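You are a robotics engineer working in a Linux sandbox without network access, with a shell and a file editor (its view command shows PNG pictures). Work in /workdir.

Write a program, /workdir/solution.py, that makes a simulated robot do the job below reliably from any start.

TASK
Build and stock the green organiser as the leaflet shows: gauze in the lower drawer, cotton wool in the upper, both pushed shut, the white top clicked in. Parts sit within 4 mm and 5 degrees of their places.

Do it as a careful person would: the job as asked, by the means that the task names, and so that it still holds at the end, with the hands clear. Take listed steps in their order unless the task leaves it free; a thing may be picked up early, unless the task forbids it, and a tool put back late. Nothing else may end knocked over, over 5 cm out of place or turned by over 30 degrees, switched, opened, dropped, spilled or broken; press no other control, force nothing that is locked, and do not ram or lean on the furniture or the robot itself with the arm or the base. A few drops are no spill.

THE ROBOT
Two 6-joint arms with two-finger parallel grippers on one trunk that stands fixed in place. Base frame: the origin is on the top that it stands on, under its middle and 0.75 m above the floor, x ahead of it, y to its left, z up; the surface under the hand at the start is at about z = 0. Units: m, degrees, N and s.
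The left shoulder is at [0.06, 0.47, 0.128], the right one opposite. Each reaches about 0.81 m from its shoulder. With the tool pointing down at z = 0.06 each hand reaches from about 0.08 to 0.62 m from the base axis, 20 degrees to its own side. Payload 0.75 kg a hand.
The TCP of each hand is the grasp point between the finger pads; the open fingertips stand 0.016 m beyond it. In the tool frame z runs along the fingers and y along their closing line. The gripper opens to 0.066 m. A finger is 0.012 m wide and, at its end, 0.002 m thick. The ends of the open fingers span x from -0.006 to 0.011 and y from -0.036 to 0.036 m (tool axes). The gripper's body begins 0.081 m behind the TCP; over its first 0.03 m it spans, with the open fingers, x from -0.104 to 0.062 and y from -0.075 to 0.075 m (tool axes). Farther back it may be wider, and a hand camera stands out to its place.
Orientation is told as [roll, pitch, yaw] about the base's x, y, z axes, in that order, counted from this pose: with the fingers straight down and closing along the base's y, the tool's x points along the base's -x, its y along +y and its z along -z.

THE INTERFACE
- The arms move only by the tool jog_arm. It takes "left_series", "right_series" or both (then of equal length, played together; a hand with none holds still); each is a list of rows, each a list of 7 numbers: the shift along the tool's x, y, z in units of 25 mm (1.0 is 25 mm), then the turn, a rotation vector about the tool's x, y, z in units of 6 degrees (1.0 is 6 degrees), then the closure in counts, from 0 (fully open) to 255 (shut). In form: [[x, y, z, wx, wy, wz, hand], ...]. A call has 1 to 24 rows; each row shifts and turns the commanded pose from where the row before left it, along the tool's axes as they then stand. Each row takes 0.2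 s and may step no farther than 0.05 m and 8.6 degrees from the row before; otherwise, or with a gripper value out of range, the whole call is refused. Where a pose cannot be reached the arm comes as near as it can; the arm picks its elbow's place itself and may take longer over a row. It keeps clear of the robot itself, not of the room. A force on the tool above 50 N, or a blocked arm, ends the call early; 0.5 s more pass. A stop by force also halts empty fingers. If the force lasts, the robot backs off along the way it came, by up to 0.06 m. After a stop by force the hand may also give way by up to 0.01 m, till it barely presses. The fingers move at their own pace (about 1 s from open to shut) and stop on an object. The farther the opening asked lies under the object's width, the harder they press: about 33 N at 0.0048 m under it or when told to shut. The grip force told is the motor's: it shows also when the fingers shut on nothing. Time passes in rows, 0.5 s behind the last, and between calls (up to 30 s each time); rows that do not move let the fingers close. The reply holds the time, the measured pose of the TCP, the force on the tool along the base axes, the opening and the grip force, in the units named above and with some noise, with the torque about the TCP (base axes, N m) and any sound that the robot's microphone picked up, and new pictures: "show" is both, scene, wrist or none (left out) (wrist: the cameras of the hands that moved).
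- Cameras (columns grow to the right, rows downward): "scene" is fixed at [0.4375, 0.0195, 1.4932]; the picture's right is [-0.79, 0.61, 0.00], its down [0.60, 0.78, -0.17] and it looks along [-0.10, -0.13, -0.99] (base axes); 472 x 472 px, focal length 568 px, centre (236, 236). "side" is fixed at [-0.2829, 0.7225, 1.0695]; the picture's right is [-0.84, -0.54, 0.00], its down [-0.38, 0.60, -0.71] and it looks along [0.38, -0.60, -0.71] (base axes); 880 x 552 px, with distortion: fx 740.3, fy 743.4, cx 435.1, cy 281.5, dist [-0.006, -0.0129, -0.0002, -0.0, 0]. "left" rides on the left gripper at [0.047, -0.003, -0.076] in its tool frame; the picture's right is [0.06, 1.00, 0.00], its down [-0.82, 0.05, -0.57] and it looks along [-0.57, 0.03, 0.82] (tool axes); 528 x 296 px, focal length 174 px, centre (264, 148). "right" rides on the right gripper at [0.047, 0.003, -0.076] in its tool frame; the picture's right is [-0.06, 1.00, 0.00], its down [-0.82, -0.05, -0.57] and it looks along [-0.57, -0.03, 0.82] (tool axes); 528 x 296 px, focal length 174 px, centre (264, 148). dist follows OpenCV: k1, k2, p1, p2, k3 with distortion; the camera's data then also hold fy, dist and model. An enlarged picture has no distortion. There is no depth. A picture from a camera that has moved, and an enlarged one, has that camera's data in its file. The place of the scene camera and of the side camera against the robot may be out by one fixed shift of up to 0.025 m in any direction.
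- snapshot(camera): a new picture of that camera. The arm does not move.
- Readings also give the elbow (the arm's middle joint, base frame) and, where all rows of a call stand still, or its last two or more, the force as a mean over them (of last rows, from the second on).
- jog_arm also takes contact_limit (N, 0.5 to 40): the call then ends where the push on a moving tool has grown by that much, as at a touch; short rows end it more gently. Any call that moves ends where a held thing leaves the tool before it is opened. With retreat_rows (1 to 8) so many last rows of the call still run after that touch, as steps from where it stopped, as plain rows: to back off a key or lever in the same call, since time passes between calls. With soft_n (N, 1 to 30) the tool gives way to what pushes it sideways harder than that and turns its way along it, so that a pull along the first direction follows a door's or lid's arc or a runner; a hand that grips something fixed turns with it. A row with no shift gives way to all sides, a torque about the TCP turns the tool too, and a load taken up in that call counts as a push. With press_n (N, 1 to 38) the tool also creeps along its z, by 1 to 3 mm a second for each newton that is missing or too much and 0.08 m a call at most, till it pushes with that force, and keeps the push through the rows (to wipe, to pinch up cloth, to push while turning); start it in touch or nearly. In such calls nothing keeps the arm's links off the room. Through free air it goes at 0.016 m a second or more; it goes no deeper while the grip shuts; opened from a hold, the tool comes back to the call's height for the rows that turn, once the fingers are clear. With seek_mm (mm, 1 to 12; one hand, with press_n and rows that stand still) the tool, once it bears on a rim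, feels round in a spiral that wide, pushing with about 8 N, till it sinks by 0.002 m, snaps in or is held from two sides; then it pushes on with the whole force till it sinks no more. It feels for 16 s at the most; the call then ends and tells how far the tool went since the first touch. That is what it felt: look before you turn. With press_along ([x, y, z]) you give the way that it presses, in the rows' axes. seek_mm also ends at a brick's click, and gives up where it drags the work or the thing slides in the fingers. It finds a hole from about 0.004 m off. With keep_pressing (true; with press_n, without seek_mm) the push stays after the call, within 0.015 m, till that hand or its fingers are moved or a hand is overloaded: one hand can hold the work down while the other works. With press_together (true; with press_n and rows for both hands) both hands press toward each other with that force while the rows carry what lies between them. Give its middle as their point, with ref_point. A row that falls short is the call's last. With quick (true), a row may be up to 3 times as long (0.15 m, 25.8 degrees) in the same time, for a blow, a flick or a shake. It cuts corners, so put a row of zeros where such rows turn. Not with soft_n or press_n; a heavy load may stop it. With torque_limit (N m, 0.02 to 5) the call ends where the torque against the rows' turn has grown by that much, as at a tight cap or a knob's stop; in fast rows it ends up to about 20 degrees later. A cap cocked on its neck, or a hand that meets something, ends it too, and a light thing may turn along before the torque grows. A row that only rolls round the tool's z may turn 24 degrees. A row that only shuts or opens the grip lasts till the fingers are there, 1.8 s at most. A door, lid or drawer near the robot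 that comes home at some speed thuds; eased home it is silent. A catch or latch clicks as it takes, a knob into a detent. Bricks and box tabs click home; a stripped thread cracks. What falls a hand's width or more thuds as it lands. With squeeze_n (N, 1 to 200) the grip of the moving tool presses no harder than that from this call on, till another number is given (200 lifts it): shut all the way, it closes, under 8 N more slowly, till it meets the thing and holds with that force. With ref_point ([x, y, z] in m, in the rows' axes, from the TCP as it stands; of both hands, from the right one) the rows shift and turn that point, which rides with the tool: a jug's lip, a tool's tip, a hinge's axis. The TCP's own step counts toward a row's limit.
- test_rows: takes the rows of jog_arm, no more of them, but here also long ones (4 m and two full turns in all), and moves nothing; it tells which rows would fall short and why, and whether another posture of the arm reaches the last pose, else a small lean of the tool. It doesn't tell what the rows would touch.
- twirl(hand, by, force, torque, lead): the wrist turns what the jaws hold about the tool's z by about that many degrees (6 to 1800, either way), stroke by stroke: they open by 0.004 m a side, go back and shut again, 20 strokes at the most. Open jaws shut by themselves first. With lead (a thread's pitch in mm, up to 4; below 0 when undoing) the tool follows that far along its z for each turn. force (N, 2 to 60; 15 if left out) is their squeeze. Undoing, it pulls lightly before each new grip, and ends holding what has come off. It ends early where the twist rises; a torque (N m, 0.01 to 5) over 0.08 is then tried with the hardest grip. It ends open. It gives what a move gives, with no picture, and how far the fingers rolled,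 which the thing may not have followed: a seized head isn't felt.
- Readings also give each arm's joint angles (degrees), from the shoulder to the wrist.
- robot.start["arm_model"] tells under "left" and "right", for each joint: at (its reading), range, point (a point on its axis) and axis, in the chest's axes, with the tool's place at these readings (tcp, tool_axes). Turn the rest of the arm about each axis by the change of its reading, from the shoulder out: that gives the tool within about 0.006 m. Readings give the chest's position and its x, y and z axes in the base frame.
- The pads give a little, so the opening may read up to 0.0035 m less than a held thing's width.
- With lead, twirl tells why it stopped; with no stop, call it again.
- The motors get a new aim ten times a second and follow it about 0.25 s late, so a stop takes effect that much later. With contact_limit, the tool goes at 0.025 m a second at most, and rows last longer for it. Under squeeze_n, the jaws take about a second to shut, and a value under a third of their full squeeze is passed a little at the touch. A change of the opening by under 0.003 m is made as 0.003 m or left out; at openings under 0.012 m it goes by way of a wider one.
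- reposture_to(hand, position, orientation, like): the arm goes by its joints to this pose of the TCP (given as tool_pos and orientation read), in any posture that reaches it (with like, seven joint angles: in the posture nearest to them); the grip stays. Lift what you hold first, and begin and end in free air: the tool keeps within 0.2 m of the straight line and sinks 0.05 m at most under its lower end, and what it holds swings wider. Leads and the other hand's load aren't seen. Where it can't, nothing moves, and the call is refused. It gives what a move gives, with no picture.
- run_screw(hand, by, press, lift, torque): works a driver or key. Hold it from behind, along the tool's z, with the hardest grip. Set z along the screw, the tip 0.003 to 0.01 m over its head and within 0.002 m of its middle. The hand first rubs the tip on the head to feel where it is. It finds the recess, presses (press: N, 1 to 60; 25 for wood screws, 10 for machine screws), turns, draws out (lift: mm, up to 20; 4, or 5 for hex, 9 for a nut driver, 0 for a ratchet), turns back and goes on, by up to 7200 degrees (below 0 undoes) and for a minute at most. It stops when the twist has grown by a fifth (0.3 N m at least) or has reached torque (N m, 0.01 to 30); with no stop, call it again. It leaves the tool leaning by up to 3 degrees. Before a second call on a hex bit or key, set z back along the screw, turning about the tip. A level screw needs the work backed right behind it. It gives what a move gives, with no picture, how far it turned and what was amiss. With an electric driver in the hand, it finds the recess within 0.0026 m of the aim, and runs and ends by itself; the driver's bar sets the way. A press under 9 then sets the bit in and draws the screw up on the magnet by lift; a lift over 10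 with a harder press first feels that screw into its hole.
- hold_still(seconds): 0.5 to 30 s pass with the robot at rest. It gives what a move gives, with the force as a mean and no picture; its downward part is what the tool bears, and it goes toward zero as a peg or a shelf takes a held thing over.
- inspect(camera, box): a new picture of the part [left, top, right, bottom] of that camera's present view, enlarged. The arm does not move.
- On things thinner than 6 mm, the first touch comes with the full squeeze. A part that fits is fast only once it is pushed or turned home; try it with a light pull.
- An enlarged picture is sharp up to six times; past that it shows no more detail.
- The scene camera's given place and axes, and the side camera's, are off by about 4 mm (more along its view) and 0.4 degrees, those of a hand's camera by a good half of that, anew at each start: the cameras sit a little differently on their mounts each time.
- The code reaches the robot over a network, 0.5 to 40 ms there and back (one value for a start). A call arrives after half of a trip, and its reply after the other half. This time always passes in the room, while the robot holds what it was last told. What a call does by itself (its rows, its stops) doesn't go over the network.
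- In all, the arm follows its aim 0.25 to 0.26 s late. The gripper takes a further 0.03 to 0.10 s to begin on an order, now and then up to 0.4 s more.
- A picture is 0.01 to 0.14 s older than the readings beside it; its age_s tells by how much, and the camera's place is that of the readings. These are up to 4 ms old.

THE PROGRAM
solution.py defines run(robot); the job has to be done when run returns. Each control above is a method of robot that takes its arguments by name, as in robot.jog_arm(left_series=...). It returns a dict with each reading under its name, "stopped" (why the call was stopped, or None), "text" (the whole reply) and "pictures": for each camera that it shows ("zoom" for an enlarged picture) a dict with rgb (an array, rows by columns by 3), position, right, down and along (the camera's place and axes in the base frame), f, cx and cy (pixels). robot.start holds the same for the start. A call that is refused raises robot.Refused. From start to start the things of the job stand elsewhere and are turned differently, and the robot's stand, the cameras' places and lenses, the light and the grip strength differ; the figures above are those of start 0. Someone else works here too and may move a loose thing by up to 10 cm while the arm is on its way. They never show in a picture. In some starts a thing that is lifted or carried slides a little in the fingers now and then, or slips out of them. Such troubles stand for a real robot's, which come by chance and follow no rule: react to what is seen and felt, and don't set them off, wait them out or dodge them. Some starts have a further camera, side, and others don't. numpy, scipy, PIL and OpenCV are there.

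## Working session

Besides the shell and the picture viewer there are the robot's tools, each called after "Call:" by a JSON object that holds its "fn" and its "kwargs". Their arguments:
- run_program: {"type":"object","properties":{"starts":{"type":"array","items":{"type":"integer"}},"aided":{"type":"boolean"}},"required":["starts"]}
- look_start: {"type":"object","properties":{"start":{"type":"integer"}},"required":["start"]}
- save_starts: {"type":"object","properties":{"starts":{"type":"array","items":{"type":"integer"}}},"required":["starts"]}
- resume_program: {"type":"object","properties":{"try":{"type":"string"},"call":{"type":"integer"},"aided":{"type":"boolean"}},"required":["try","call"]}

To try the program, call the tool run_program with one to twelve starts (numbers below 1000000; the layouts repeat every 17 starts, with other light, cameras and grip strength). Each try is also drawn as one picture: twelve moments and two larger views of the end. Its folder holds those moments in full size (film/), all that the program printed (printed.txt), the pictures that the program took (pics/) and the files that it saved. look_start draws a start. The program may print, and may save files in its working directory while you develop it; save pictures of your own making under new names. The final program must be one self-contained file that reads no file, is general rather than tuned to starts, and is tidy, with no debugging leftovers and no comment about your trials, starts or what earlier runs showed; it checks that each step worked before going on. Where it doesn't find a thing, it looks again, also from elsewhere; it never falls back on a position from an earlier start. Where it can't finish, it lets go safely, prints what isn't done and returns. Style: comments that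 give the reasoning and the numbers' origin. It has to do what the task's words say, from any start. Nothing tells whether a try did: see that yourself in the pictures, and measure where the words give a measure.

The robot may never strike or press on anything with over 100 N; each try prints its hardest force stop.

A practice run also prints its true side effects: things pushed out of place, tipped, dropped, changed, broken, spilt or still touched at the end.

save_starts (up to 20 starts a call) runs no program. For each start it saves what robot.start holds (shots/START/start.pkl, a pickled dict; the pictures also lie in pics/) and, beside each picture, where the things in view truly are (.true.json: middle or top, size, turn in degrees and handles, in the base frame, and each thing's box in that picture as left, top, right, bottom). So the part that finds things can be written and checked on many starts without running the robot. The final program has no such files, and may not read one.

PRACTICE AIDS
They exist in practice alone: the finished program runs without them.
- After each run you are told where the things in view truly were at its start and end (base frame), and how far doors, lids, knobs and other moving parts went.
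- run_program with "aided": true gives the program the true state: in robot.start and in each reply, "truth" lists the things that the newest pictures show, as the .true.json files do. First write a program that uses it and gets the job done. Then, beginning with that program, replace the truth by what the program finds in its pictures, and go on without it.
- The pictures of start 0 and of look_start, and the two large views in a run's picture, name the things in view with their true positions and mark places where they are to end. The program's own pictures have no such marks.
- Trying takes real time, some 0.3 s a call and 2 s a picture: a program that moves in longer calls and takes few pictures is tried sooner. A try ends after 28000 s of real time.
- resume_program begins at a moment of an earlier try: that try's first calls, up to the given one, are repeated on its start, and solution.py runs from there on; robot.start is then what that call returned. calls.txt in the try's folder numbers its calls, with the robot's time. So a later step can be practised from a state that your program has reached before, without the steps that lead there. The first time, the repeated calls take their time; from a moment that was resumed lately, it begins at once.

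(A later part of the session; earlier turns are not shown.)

Call:
{"fn": "run_program", "kwargs": {"starts": [0,3]}}

```text
start 0: the program ran to its end; ended at 300 s after 159 calls; force stops 0; side effects: none; picture: runs/014_start0/film.png
truly, at the start (base frame, m): green organiser shell middle [0.368, -0.09, 0.051], turned -82.0 degrees; tall long divider middle [0.323, -0.381, 0.042], turned -86.0 degrees; low long divider middle [0.268, -0.384, 0.03], turned -86.0 degrees; tall short divider middle [0.217, -0.455, 0.039], turned -86.0 degrees; low short divider middle [0.208, -0.317, 0.029], turned -86.0 degrees; low short divider middle [0.213, -0.386, 0.029], turned -86.0 degrees; surgical spirit bottle middle [0.205, -0.079, 0.056], turned 8.0 degrees; green drawer middle [0.243, 0.243, 0.029], turned -90.0 degrees; green drawer middle [0.167, 0.086, 0.029], turned -158.0 degrees; gauze pack middle [0.463, 0.121, 0.019], turned -155.0 degrees; folded cotton wool middle [0.453, 0.277, 0.021], turned 165.0 degrees; organiser top middle [0.434, -0.492, 0.016], turned -6.0 degrees; binder clip middle [0.243, -0.538, 0.398], turned -9.0 degrees; binder clip jaw middle [0.242, -0.545, 0.406], turned to -0.0 degrees (shut 0.0, open 40.0); drawer board middle [0.316, 0.181, 0.004], turned -90.0 degrees; makeup brush middle [0.538, -0.525, 0.407], turned 1.0 degrees
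truly, at the end (base frame, m): green organiser shell middle [0.368, -0.089, 0.051], turned -82.0 degrees; tall long divider middle [0.393, -0.132, 0.036], turned -82.0 degrees; low long divider middle [0.35, -0.137, 0.025], turned 98.0 degrees; tall short divider middle [0.216, -0.455, 0.039], turned -86.0 degrees; low short divider middle [0.321, -0.116, 0.023], turned -172.0 degrees; low short divider middle [0.211, -0.386, 0.029], turned -86.0 degrees; surgical spirit bottle middle [0.205, -0.079, 0.056], turned 8.0 degrees; green drawer middle [0.243, 0.243, 0.029], turned -90.0 degrees; green drawer middle [0.167, 0.086, 0.029], turned -158.0 degrees; gauze pack middle [0.463, 0.121, 0.019], turned -155.0 degrees; folded cotton wool middle [0.453, 0.277, 0.021], turned 165.0 degrees; organiser top middle [0.433, -0.492, 0.016], turned -6.0 degrees; drawer board middle [0.316, 0.181, 0.004], turned -90.0 degrees; divider board middle [0.327, -0.38, 0.01], turned -86.0 degrees; organiser leaflet middle [0.607, -0.296, 0.134], turned -92.0 degrees; clear tape middle [0.279, 0.326, 0.009]
truly, parts that move: binder clip jaw turns from 0 (shut) to 40 (open) degrees: -0 at the start, -0 to -0 on the way, -0 at the end; upper organiser drawer slides from 0 (shut) to 122 (open) mm: -0 at the start, -0 to -0 on the way, -0 at the end

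start 3: the program ran to its end; ended at 245 s after 141 calls; force stops 0; side effects: none; picture: runs/014_start3/film.png
truly, at the start (base frame, m): green organiser shell middle [0.419, -0.051, 0.055], turned -88.0 degrees; tall long divider middle [0.364, -0.351, 0.045], turned -90.0 degrees; low long divider middle [0.301, -0.35, 0.033], turned -91.0 degrees; tall short divider middle [0.239, -0.425, 0.042], turned -91.0 degrees; low short divider middle [0.24, -0.272, 0.031], turned -91.0 degrees; low short divider middle [0.24, -0.348, 0.031], turned -91.0 degrees; surgical spirit bottle middle [0.362, -0.242, 0.07], turned 6.0 degrees; green drawer middle [0.261, 0.222, 0.03], turned 91.0 degrees; green drawer middle [0.206, -0.068, 0.021], turned 9.0 degrees; gauze pack middle [0.501, 0.169, 0.02], turned 59.0 degrees; folded cotton wool middle [0.498, 0.308, 0.022], turned 82.0 degrees; organiser top middle [0.482, -0.418, 0.017], turned 154.0 degrees; binder clip middle [0.311, -0.477, 0.396], turned -8.0 degrees; divider board middle [0.368, -0.351, 0.011], turned -91.0 degrees; binder clip jaw middle [0.31, -0.483, 0.404], turned to -0.0 degrees (shut 0.0, open 40.0); drawer board middle [0.375, 0.241, 0.003], turned -87.0 degrees
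truly, at the end (base frame, m): green organiser shell middle [0.42, -0.05, 0.055], turned -88.0 degrees; tall long divider middle [0.443, -0.1, 0.039], turned 92.0 degrees; low long divider middle [0.395, -0.101, 0.027], turned 92.0 degrees; tall short divider middle [0.239, -0.425, 0.042], turned -90.0 degrees; low short divider middle [0.365, -0.074, 0.024], turned 2.0 degrees; low short divider middle [0.24, -0.348, 0.031], turned -90.0 degrees; surgical spirit bottle middle [0.362, -0.242, 0.07], turned 6.0 degrees; green drawer middle [0.261, 0.222, 0.03], turned 91.0 degrees; green drawer middle [0.206, -0.068, 0.021], turned 9.0 degrees; gauze pack middle [0.501, 0.169, 0.02], turned 59.0 degrees; folded cotton wool middle [0.498, 0.308, 0.022], turned 82.0 degrees; organiser top middle [0.482, -0.418, 0.017], turned 154.0 degrees; divider board middle [0.368, -0.351, 0.011], turned -90.0 degrees; drawer board middle [0.375, 0.241, 0.003], turned -87.0 degrees; organiser leaflet middle [0.67, -0.249, 0.132], turned -88.0 degrees; clear tape middle [0.321, 0.388, 0.008]
truly, parts that move: binder clip jaw turns from 0 (shut) to 40 (open) degrees: -0 at the start, -0 to -0 on the way, -0 at the end; upper organiser drawer slides from 0 (shut) to 127 (open) mm: 0 at the start, 0 to 0 on the way, 0 at the end
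```

```bash
cd /workdir; grep . runs/014_start0/printed.txt | tail -n +15 | cut -c1-220; grep . runs/014_start3/printed.txt | grep -v ' fit ' | cut -c1-200
```

```text
[ 124s c49] misfits [0.46 0.49 0.52 0.4  0.64 0.8  0.81 1.   1.43 0.92 0.7  0.35]
[ 124s c49] shell err [-1.21 -2.48 -0.91  0.    0.   -0.55] 1.0256243409378099 1.0208333333333333
[ 124s c49] left [-0.35  0.18  0.01  1.18  0.8   0.59] [-0.41  1.89  0.59 -0.07  0.07  0.09]
[ 124s c49] right [-0.08 -0.39  0.7   0.57 -0.6  -0.99] [-2.09 -2.09  0.05  0.18 -0.05 -0.05]
[ 131s c52] fit 015 rack: match 0.69 sup 324 d [ 0.25  0.61 -0.49  0.6  -0.15 -0.51] sd [0.18 0.11 0.24 0.1  0.18 0.08] 0.5s
[ 131s c52] examine rack True
[ 132s c52] plan ('tall long divider', 'right', 'at', array([22.56,  0.  , 63.28]), 'z', array([ 0.,  0., -1.]), 'x', array([-1.,  0.,  0.])) 0.3s
[ 142s c56] fit 016 tall long divider: match 0.87 sup 209 d [-0.55  1.66 -0.61  1.09  0.32 -0.05] sd [0.48 0.13 1.36 0.13 0.44 0.09] 0.2s
[ 144s c59] fit 017 tall long divider: match 0.76 sup 172 d [ 0.18 -0.15  0.72 -0.17  0.25 -0.04] sd [0.49 0.14 0.92 0.13 0.4  0.09] 0.1s
[ 149s c62] take ('width', 0.0016, 33.2) 17.7s
[ 166s c67] __init__ [ -18.87 -155.33  227.67] 8.5s
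[ 167s c69] fit 018 shell: match 0.79 sup 686 d [-0.3  -1.06  0.57 -0.12  0.11  0.04] sd [0.1  0.2  0.26 0.11 0.09 0.07] 0.5s
[ 168s c69] fit 019 shell: match 0.82 sup 455 d [-0.92  1.07  0.31  0.08 -0.05 -0.06] sd [0.12 0.15 0.43 0.18 0.23 0.1 ] 0.2s
[ 168s c69] fit 020 tall long divider: match 0.77 sup 221 d [ 0.18  0.66  1.19  0.39 -0.21 -0.16] sd [0.21 0.39 0.23 0.4  0.18 0.3 ] 0.2s
[ 168s c69] fit 021 tall long divider: match 0.78 sup 85 d [-0.15 -0.12 -0.01 -0.18 -0.05  0.03] sd [0.19 0.17 0.37 0.17 0.16 0.22] 0.0s
[ 168s c69] measure (array([ 53.18,  18.16, 112.85,  -0.13,  -0.2 ,   0.15]), 'cam', array([ 1.17,  1.16,  0.04, -0.19, -0.21, -0.09])) 1.8s
[ 171s c72] fit 022 shell: match 0.78 sup 680 d [-0.05 -0.04  0.03 -0.01  0.01  0.  ] sd [0.1  0.19 0.26 0.1  0.08 0.07] 0.2s
[ 171s c72] fit 023 shell: match 0.83 sup 496 d [ 0.04  0.    0.41  0.08 -0.   -0.02] sd [0.1  0.12 0.35 0.18 0.19 0.08] 0.2s
[ 172s c72] fit 024 tall long divider: match 0.74 sup 263 d [-0.08  0.29 -0.67  0.03  0.03  0.04] sd [0.21 0.39 0.3  0.29 0.16 0.23] 0.1s
[ 172s c72] fit 025 tall long divider: match 0.78 sup 85 d [ 0.04  0.06 -0.13 -0.17 -0.04 -0.09] sd [0.17 0.17 0.3  0.16 0.16 0.18] 0.0s
[ 172s c72] measure (array([47.93, 21.1 , 72.97, -0.37, -0.31, -0.28]), 'cam', array([ 1.08,  1.1 ,  0.42, -0.2 , -0.27, -0.13])) 1.4s
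[ 173s c73] hover (array([-0.37,  0.23, -0.7 ]), array([-0.33,  0.96, -0.5 ])) 5.3s
[ 175s c76] fit 026 shell: match 0.75 sup 648 d [-0.08  0.04 -0.08 -0.01 -0.01  0.  ] sd [0.1  0.2  0.25 0.1  0.08 0.07] 0.2s
[ 176s c76] fit 027 shell: match 0.84 sup 515 d [ 0.24 -0.15  0.39  0.07  0.04 -0.04] sd [0.09 0.1  0.31 0.18 0.18 0.08] 0.2s
[ 176s c76] fit 028 tall long divider: match 0.73 sup 255 d [ 0.14  0.01  0.2  -0.02  0.2   0.02] sd [0.22 0.41 0.33 0.28 0.18 0.24] 0.1s
[ 176s c76] fit 029 tall long divider: match 0.78 sup 85 d [ 0.02  0.21 -0.22 -0.07 -0.13 -0.15] sd [0.17 0.17 0.28 0.16 0.17 0.18] 0.0s
[ 176s c76] measure (array([43.8 , 20.22, 62.02, -0.36,  0.11, -0.34]), 'cam', array([ 0.88,  0.8 ,  0.77, -0.22, -0.31, -0.18])) 1.3s
[ 179s c79] fit 030 shell: match 0.75 sup 659 d [-0.01  0.27  0.11  0.02  0.01  0.1 ] sd [0.1  0.2  0.24 0.1  0.08 0.07] 0.2s
[ 179s c79] fit 031 shell: match 0.83 sup 514 d [-0.18  0.1   0.    0.08  0.1   0.07] sd [0.09 0.09 0.27 0.19 0.16 0.07] 0.2s
[ 180s c79] fit 032 tall long divider: match 0.77 sup 252 d [-0.12  0.02 -0.52  0.21  0.24  0.16] sd [0.26 0.44 0.39 0.28 0.21 0.26] 0.1s
[ 180s c79] fit 033 tall long divider: match 0.78 sup 85 d [ 0.04  0.07 -0.18 -0.19 -0.12 -0.15] sd [0.18 0.17 0.27 0.17 0.19 0.19] 0.0s
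[ 180s c79] measure (array([44.9 , 19.05, 48.67, -0.11, -0.05,  0.02]), 'cam', array([ 0.87,  0.9 ,  0.54, -0.18, -0.29, -0.15])) 1.2s
[ 186s c84] fit 034 shell: match 0.77 sup 621 d [ 0.14  0.7  -0.21  0.   -0.05  0.12] sd [0.1  0.19 0.23 0.1  0.07 0.07] 0.2s
[ 186s c84] fit 035 shell: match 0.80 sup 583 d [ 0.26  0.17  0.11  0.09 -0.08  0.07] sd [0.06 0.07 0.19 0.14 0.12 0.05] 0.2s
[ 186s c84] fit 036 tall long divider: match 0.72 sup 163 d [-0.12 -0.24 -0.55 -0.63  0.19  0.19] sd [0.66 1.45 0.93 0.92 0.47 0.55] 0.1s
[ 186s c84] fit 037 tall long divider: match 0.81 sup 173 d [ 0.06  0.33  0.21  0.5  -0.1  -0.17] sd [0.2  0.15 0.25 0.15 0.21 0.1 ] 0.1s
[ 186s c84] measure (array([44.05, 18.99,  1.63, -0.29,  0.13, -0.04]), 'cam', array([ 0.6 ,  0.77,  0.88, -0.18, -0.39, -0.11])) 1.4s
[ 187s c84] plan ('low long divider', 'right', 'at', array([ 0.  ,  0.  , 46.72]), 'z', array([ 0.,  0., -1.]), 'x', array([-1.,  0.,  0.])) 0.5s
[ 197s c90] fit 038 low long divider: match 0.91 sup 254 d [-0.38  0.64  0.98 -0.15  0.55 -0.06] sd [0.42 0.14 1.03 0.21 0.51 0.08] 0.2s
[ 199s c93] fit 039 low long divider: match 0.86 sup 237 d [ 0.04 -0.12  0.76 -0.47  0.29 -0.09] sd [0.43 0.14 0.71 0.2  0.48 0.08] 0.1s
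[ 204s c96] take ('width', 0.0016, 33.0) 17.5s
[ 226s c102] __init__ [ -40.86 -210.55  247.54] 6.3s
[ 227s c104] fit 040 shell: match 0.78 sup 405 d [ 0.42 -0.52 -0.56 -0.26  0.2   0.04] sd [0.21 0.34 0.41 0.14 0.12 0.11] 0.4s
[ 228s c104] fit 041 shell: match 0.80 sup 481 d [ 0.15  0.54 -0.34  0.16  0.04 -0.04] sd [0.13 0.15 0.32 0.19 0.18 0.09] 0.2s
[ 228s c104] fit 042 low long divider: match 0.68 sup 262 d [ 0.68  0.24 -0.2  -0.39 -0.82 -0.08] sd [0.23 0.4  0.27 0.35 0.16 0.24] 0.2s
[ 228s c104] fit 043 low long divider: match 0.79 sup 83 d [ 0.07 -0.26 -0.05  0.18  0.09 -0.04] sd [0.18 0.19 0.42 0.22 0.19 0.21] 0.0s
[ 228s c104] measure (array([ 52.6 , -22.78, 111.23,  -0.03,  -0.67, 179.84]), 'cam', array([ 0.57,  0.28, -0.03, -0.14, -0.23, -0.07])) 1.6s
[ 231s c107] fit 044 shell: match 0.72 sup 468 d [ 0.12  0.02  0.02 -0.04 -0.04  0.02] sd [0.16 0.3  0.32 0.1  0.09 0.08] 0.2s
[ 232s c107] fit 045 shell: match 0.81 sup 433 d [ 0.32 -0.39  0.23  0.15  0.06 -0.08] sd [0.11 0.12 0.27 0.22 0.18 0.08] 0.2s
[ 232s c107] fit 046 low long divider: match 0.71 sup 275 d [-0.18  0.71 -0.94  0.09 -0.25 -0.03] sd [0.3  0.49 0.45 0.36 0.26 0.29] 0.1s
[ 232s c107] fit 047 low long divider: match 0.79 sup 82 d [ 0.04 -0.05  0.01 -0.14  0.16 -0.1 ] sd [0.19 0.2  0.39 0.23 0.25 0.22] 0.0s
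[ 232s c107] measure (array([ 46.55, -20.63,  58.44,   0.1 ,  -0.27, 179.83]), 'cam', array([ 0.01, -0.04,  0.02, -0.12, -0.36, -0.16])) 1.4s
[ 234s c109] hover (array([ 0.2 , -0.8 , -0.39]), array([ 0.23, -0.23, -0.14])) 6.5s
[ 237s c112] fit 048 shell: match 0.77 sup 539 d [-0.99 -0.07  0.02  0.01 -0.01 -0.24] sd [0.14 0.27 0.3  0.09 0.08 0.07] 0.2s
[ 238s c112] fit 049 shell: match 0.77 sup 407 d [-0.44  0.21  0.38 -0.02  0.05 -0.02] sd [0.11 0.11 0.25 0.23 0.19 0.08] 0.2s
[ 238s c112] fit 050 low long divider: match 0.72 sup 248 d [-0.1   0.42 -0.21  0.3  -0.1   0.11] sd [0.43 0.65 0.64 0.36 0.3  0.33] 0.1s
[ 238s c112] fit 051 low long divider: match 0.81 sup 84 d [ 0.   -0.11 -0.04 -0.26  0.14 -0.11] sd [0.19 0.2  0.4  0.22 0.27 0.23] 0.0s
[ 238s c112] measure (array([  43.76,  -22.91,   46.59,   -0.17,   -0.02, -179.79]), 'cam', array([ 0.31, -0.06,  0.31, -0.12, -0.37, -0.14])) 1.5s
[ 241s c115] fit 052 shell: match 0.77 sup 515 d [-0.46 -0.02  0.07  0.02  0.   -0.05] sd [0.13 0.26 0.29 0.09 0.08 0.07] 0.2s
[ 242s c115] fit 053 shell: match 0.82 sup 365 d [-0.15 -0.08 -0.03 -0.22 -0.03 -0.03] sd [0.11 0.1  0.25 0.23 0.19 0.08] 0.2s
[ 242s c115] fit 054 low long divider: match 0.75 sup 251 d [ 0.34  0.36  0.01  0.33 -0.27  0.21] sd [0.43 0.63 0.69 0.34 0.33 0.34] 0.1s
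[ 242s c115] fit 055 low long divider: match 0.81 sup 83 d [-0.17 -0.2  -0.29 -0.38  0.14 -0.22] sd [0.2  0.2  0.4  0.22 0.28 0.23] 0.0s
[ 242s c115] measure (array([  44.03,  -22.89,   28.68,   -0.4 ,    0.05, -179.9 ]), 'cam', array([ 0.31, -0.12,  0.23, -0.15, -0.32, -0.2 ])) 1.3s
[ 248s c120] fit 056 shell: match 0.75 sup 500 d [ 0.05  0.02 -0.18 -0.03  0.   -0.05] sd [0.12 0.24 0.26 0.08 0.07 0.06] 0.2s
[ 248s c120] fit 057 shell: match 0.77 sup 389 d [-0.04  0.1   0.19 -0.18 -0.06  0.01] sd [0.09 0.08 0.26 0.21 0.16 0.06] 0.2s
[ 248s c120] fit 058 low long divider: match 0.72 sup 205 d [-0.27 -0.92 -0.59 -0.18  0.51 -0.43] sd [0.68 1.33 1.07 1.14 0.59 0.55] 0.1s
[ 248s c120] fit 059 low long divider: match 0.83 sup 221 d [ 0.35  0.79  0.63  0.19 -0.34  0.32] sd [0.17 0.15 0.32 0.22 0.23 0.09] 0.1s
[ 248s c120] measure (array([ 44.33, -22.99,   2.08,   0.28,  -0.09, 179.85]), 'cam', array([ 0.51, -0.02,  0.7 , -0.19, -0.21, -0.17])) 1.3s
[ 249s c120] plan ('left short divider', 'right', 'at', array([ 0.  ,  0.  , 37.13]), 'z', array([ 0.,  0., -1.]), 'x', array([1., 0., 0.])) 0.5s
[ 257s c125] fit 060 left short divider: match 0.74 sup 77 d [ 1.3  -0.42 -0.11 -0.64  0.05  0.02] sd [0.4  0.12 1.26 0.2  0.57 0.18] 0.2s
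[ 260s c128] fit 061 left short divider: match 0.93 sup 108 d [ 0.    0.08  0.78  0.01  0.04 -0.04] sd [0.37 0.11 0.83 0.18 0.48 0.14] 0.0s
[ 265s c131] take ('width', 0.0016, 32.7) 16.5s
[ 296s c138] __init__ [-201.72  -21.64  256.3 ] 13.1s
[ 297s c140] fit 062 shell: match 0.62 sup 384 d [ 0.5  -0.36 -1.61 -0.08  0.22  0.28] sd [0.3  0.09 0.3  0.08 0.05 0.04] 0.3s
[ 297s c140] fit 063 shell: match 0.77 sup 623 d [-0.6  -0.19  0.78 -0.12  0.17 -0.12] sd [0.08 0.09 0.19 0.06 0.07 0.04] 0.2s
[ 298s c140] fit 064 left short divider: match 0.71 sup 65 d [-0.83 -0.48  2.39 -0.28  0.66  0.32] sd [0.22 0.86 0.68 0.88 0.47 0.91] 0.1s
[ 298s c140] fit 065 left short divider: match 0.87 sup 39 d [ 0.09  0.29 -0.22  0.45 -0.15 -0.54] sd [0.22 0.3  0.38 0.36 0.45 0.67] 0.0s
[ 298s c140] measure (array([ 19.3 , -47.59,  77.35,   0.62,  -0.51, -90.64]), 'cam', array([-0.11,  0.82,  1.86,  0.  ,  0.02, -0.19])) 1.7s
[ 302s c144] fit 066 shell: match 0.54 sup 272 d [-0.57  0.11  0.55 -0.06 -0.04 -0.02] sd [0.29 0.1  0.27 0.08 0.06 0.05] 0.2s
[ 302s c144] fit 067 shell: match 0.76 sup 522 d [ 0.42  0.15 -0.33  0.03  0.1   0.02] sd [0.08 0.09 0.17 0.06 0.08 0.04] 0.2s
[ 302s c144] fit 068 left short divider: match 0.69 sup 25 d [-0.57 -1.16 -0.51 -0.44 -0.67 -0.61] sd [0.46 1.36 1.   1.91 0.89 1.42] 0.0s
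[ 302s c144] fit 069 left short divider: match 0.92 sup 42 d [ 0.17  0.86 -0.38  0.45 -0.13  0.22] sd [0.34 0.34 0.64 0.4  0.62 0.81] 0.0s
[ 302s c144] measure (array([ 20.04, -48.87,  46.77,  -0.73,  -1.41, -90.27]), 'cam', array([ 0.03, -0.11,  0.99,  0.14, -0.04, -0.17])) 1.2s
[ 306s c148] fit 070 shell: match 0.54 sup 280 d [ 0.04 -0.02 -0.04  0.01  0.   -0.  ] sd [0.29 0.09 0.27 0.08 0.06 0.05] 0.2s
[ 306s c148] fit 071 shell: match 0.76 sup 535 d [-0.08  0.    0.17 -0.01 -0.03 -0.02] sd [0.07 0.09 0.17 0.06 0.08 0.04] 0.2s
[ 306s c148] fit 072 left short divider: match 0.70 sup 38 d [-0.18  0.08 -0.36  0.13  0.33 -0.02] sd [0.36 1.33 0.97 1.88 0.72 1.35] 0.0s
[ 306s c148] fit 073 left short divider: match 0.91 sup 41 d [-0.15 -0.27 -0.19 -0.11  0.35 -0.4 ] sd [0.29 0.33 0.6  0.4  0.52 0.8 ] 0.0s
[ 306s c148] measure (array([ 19.78, -48.84,  48.06,   0.17,   0.63, -90.34]), 'cam', array([ 0.01,  0.05,  1.2 ,  0.1 , -0.04, -0.19])) 1.2s
[ 311s c151] hover (array([ 0.21, -0.39, -1.13]), array([ 0.44, -0.14, -0.63])) 12.9s
[ 315s c154] fit 074 shell: match 0.56 sup 270 d [-0.08 -0.03  0.26 -0.01 -0.    0.03] sd [0.29 0.1  0.27 0.08 0.06 0.05] 0.1s
[ 315s c154] fit 075 shell: match 0.76 sup 463 d [ 0.29 -0.26 -0.48 -0.07 -0.16 -0.03] sd [0.08 0.09 0.23 0.07 0.14 0.05] 0.2s
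[ 315s c154] fit 076 left short divider: match 0.69 sup 18 d [-0.06 -0.47 -0.14 -0.12 -1.2  -0.22] sd [1.29 1.51 1.23 1.99 2.12 1.43] 0.0s
[ 315s c154] fit 077 left short divider: match 0.91 sup 38 d [-0.49  0.26 -0.48  0.11  0.91  0.19] sd [0.81 0.35 0.73 0.42 1.24 0.86] 0.0s
[ 315s c154] measure (array([ 20.06, -48.39,  29.73,  -0.13,  -0.1 , -89.7 ]), 'cam', array([-0.17, -0.14,  0.62, -0.05, -0.01, -0.23])) 1.2s
[ 322s c159] fit 078 shell: match 0.55 sup 272 d [ 0.64 -0.58  0.07  0.01  0.05  0.2 ] sd [0.28 0.09 0.27 0.08 0.05 0.05] 0.2s
[ 322s c159] fit 079 shell: match 0.75 sup 444 d [ 0.39 -0.12 -0.27 -0.06 -0.16  0.04] sd [0.07 0.09 0.25 0.07 0.15 0.05] 0.2s
[ 322s c159] fit 080 left short divider: match 0.00 sup 0 d [-0.  0.  0.  0. -0.  0.] sd [4.14 4.15 4.01 3.   3.   3.  ] 0.0s
Traceback (most recent call last):
  File "solution.py", line 1510, in run
    try: main(Counting(robot))
         ~~~~^^^^^^^^^^^^^^^^^
  File "solution.py", line 1519, in main
    for d in DIVIDERS: DividerJob(bench,T[d.name],d).do()
                       ~~~~~~~~~~~~~~~~~~~~~~~~~~~~~~~~^^
  File "solution.py", line 1390, in do
    self.put()
    ~~~~~~~~^^
  File "solution.py", line 1422, in put
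    self.watch.measure()
    ~~~~~~~~~~~~~~~~~~^^
  File "solution.py", line 1502, in g
    t = time.time(); r = f(self, *a, **k); say(name, show(self, r), f'{time.time()-t:.1f}s'); return r
                         ~^^^^^^^^^^^^^^^
  File "solution.py", line 1214, in measure
    raise Setback(f"the {body.name} is not where it should be")
<run_path>.Setback: the left short divider is not where it should be
[ 322s c159] end
[  91s c36] misfits [0.66 1.08 0.31 0.7  0.93 1.05 0.64 0.48 0.27 0.69 1.03 0.85 0.84]
[  91s c36] shell err [ 3.3  -3.84 -0.09  0.    0.   -1.33] 1.1347760214867328 1.1333333333333335
[  91s c36] left [-2.03  0.15  0.35  3.3  -2.04  3.75] [ 0.59  0.29  4.94  0.14 -0.02  0.13]
[  91s c36] right [-1.46 -0.   -0.08  1.6   3.78  0.58] [-1.12 -1.59 -3.73  0.02  0.23  0.21]
[  97s c39] examine rack True
[  98s c39] plan ('tall long divider', 'right', 'at', array([-38.58,   0.  ,  70.44]), 'z', array([ 0.,  0., -1.]), 'x', array([1., 0., 0.])) 0.2s
[ 109s c48] take ('width', 0.002, 33.0) 11.0s
[ 138s c56] __init__ [   4.26 -116.64  229.02] 11.7s
[ 140s c58] measure (array([  51.49,   19.74,  115.56,   -0.28,    0.39, -179.91]), 'cam', array([ 0.84,  1.47, -0.46,  0.  , -0.01,  0.1 ])) 1.5s
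[ 143s c61] measure (array([  47.56,   19.23,   72.87,   -0.31,   -0.44, -179.98]), 'cam', array([ 0.52,  1.22, -0.2 , -0.05, -0.16,  0.07])) 1.2s
[ 148s c65] hover (array([ 0.32, -0.51, -0.98]), array([ 0.41, -0.37, -0.31])) 7.9s
[ 151s c68] measure (array([ 43.86,  18.82,  63.77,   0.25,   0.06, 179.91]), 'cam', array([ 0.56,  1.33, -0.39, -0.07, -0.25,  0.02])) 1.4s
[ 155s c71] measure (array([  43.99,   18.82,   52.22,   -0.26,   -0.22, -179.81]), 'cam', array([ 0.43,  1.24, -0.23, -0.03, -0.26,  0.09])) 1.4s
[ 162s c76] measure (array([ 44.48,  19.15,   1.75,   0.19,  -0.01, 179.95]), 'cam', array([ 0.23,  1.36,  0.01, -0.09, -0.32,  0.1 ])) 1.3s
[ 162s c76] plan ('low long divider', 'right', 'at', array([ 0.69,  0.  , 45.54]), 'z', array([ 0.17,  0.  , -0.98]), 'x', array([-0.98,  0.  , -0.17])) 0.3s
[ 176s c87] take ('width', 0.002, 32.7) 13.8s
[ 202s c95] __init__ [ -12.3  -202.13  221.81] 7.8s
[ 203s c97] measure (array([  51.07,  -22.27,  113.68,   -1.14,   -0.01, -179.68]), 'cam', array([ 0.41,  1.02, -1.04, -0.01, -0.  , -0.04])) 1.6s
[ 207s c100] measure (array([  46.51,  -22.77,   58.74,   -0.16,    0.37, -179.9 ]), 'cam', array([ 0.33,  0.99, -0.97,  0.03,  0.02, -0.04])) 1.4s
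[ 207s c100] hover (array([-0.34,  0.02, -0.47]), array([-0.27,  0.4 , -0.12])) 4.1s
[ 211s c103] measure (array([  44.23,  -22.78,   48.43,   -0.09,    0.44, -179.76]), 'cam', array([ 0.59,  1.06, -0.93, -0.03,  0.02, -0.09])) 1.3s
[ 215s c106] measure (array([  43.83,  -22.99,   30.34,   -0.13,    0.11, -179.73]), 'cam', array([ 0.59,  1.07, -1.01, -0.01,  0.04, -0.09])) 1.5s
[ 221s c111] measure (array([  44.04,  -22.93,    2.1 ,   -0.21,   -0.25, -179.96]), 'cam', array([ 0.82,  0.92, -0.83, -0.04,  0.05, -0.05])) 1.5s
[ 222s c111] plan ('left short divider', 'right', 'at', array([ 0. ,  0. , 41.5]), 'z', array([ 0.,  0., -1.]), 'x', array([1., 0., 0.])) 0.5s
[ 239s c123] take ('width', 0.002, 33.2) 16.9s
[ 258s c128] __init__ [-183.16  -38.27  270.16] 9.4s
[ 260s c130] measure (array([ 19.24, -49.93,  71.98,  -0.35,  -0.17,  90.15]), 'cam', array([ 0.88, -0.09,  2.75, -0.08,  0.21,  0.06])) 1.8s
[ 264s c133] measure (array([ 19.8 , -49.1 ,  49.8 ,   0.13,  -0.39,  90.3 ]), 'cam', array([ 0.46, -0.19,  2.94,  0.  ,  0.21, -0.02])) 1.4s
[ 264s c133] hover (array([-0.39, -0.37, -0.38]), array([-0.03, -0.21, -0.06])) 4.1s
[ 269s c136] measure (array([ 20.2 , -48.85,  30.1 ,  -0.24,   0.6 ,  89.78]), 'cam', array([ 0.43,  0.58,  3.9 , -0.13,  0.32, -0.05])) 1.5s
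Traceback (most recent call last):
  File "solution.py", line 1510, in run
    try: main(Counting(robot))
         ~~~~^^^^^^^^^^^^^^^^^
  File "solution.py", line 1519, in main
    for d in DIVIDERS: DividerJob(bench,T[d.name],d).do()
                       ~~~~~~~~~~~~~~~~~~~~~~~~~~~~~~~~^^
  File "solution.py", line 1390, in do
    self.put()
    ~~~~~~~~^^
  File "solution.py", line 1422, in put
    self.watch.measure()
    ~~~~~~~~~~~~~~~~~~^^
  File "solution.py", line 1502, in g
    t = time.time(); r = f(self, *a, **k); say(name, show(self, r), f'{time.time()-t:.1f}s'); return r
                         ~^^^^^^^^^^^^^^^
  File "solution.py", line 1214, in measure
    raise Setback(f"the {body.name} is not where it should be")
<run_path>.Setback: the left short divider is not where it should be
[ 275s c141] end
```

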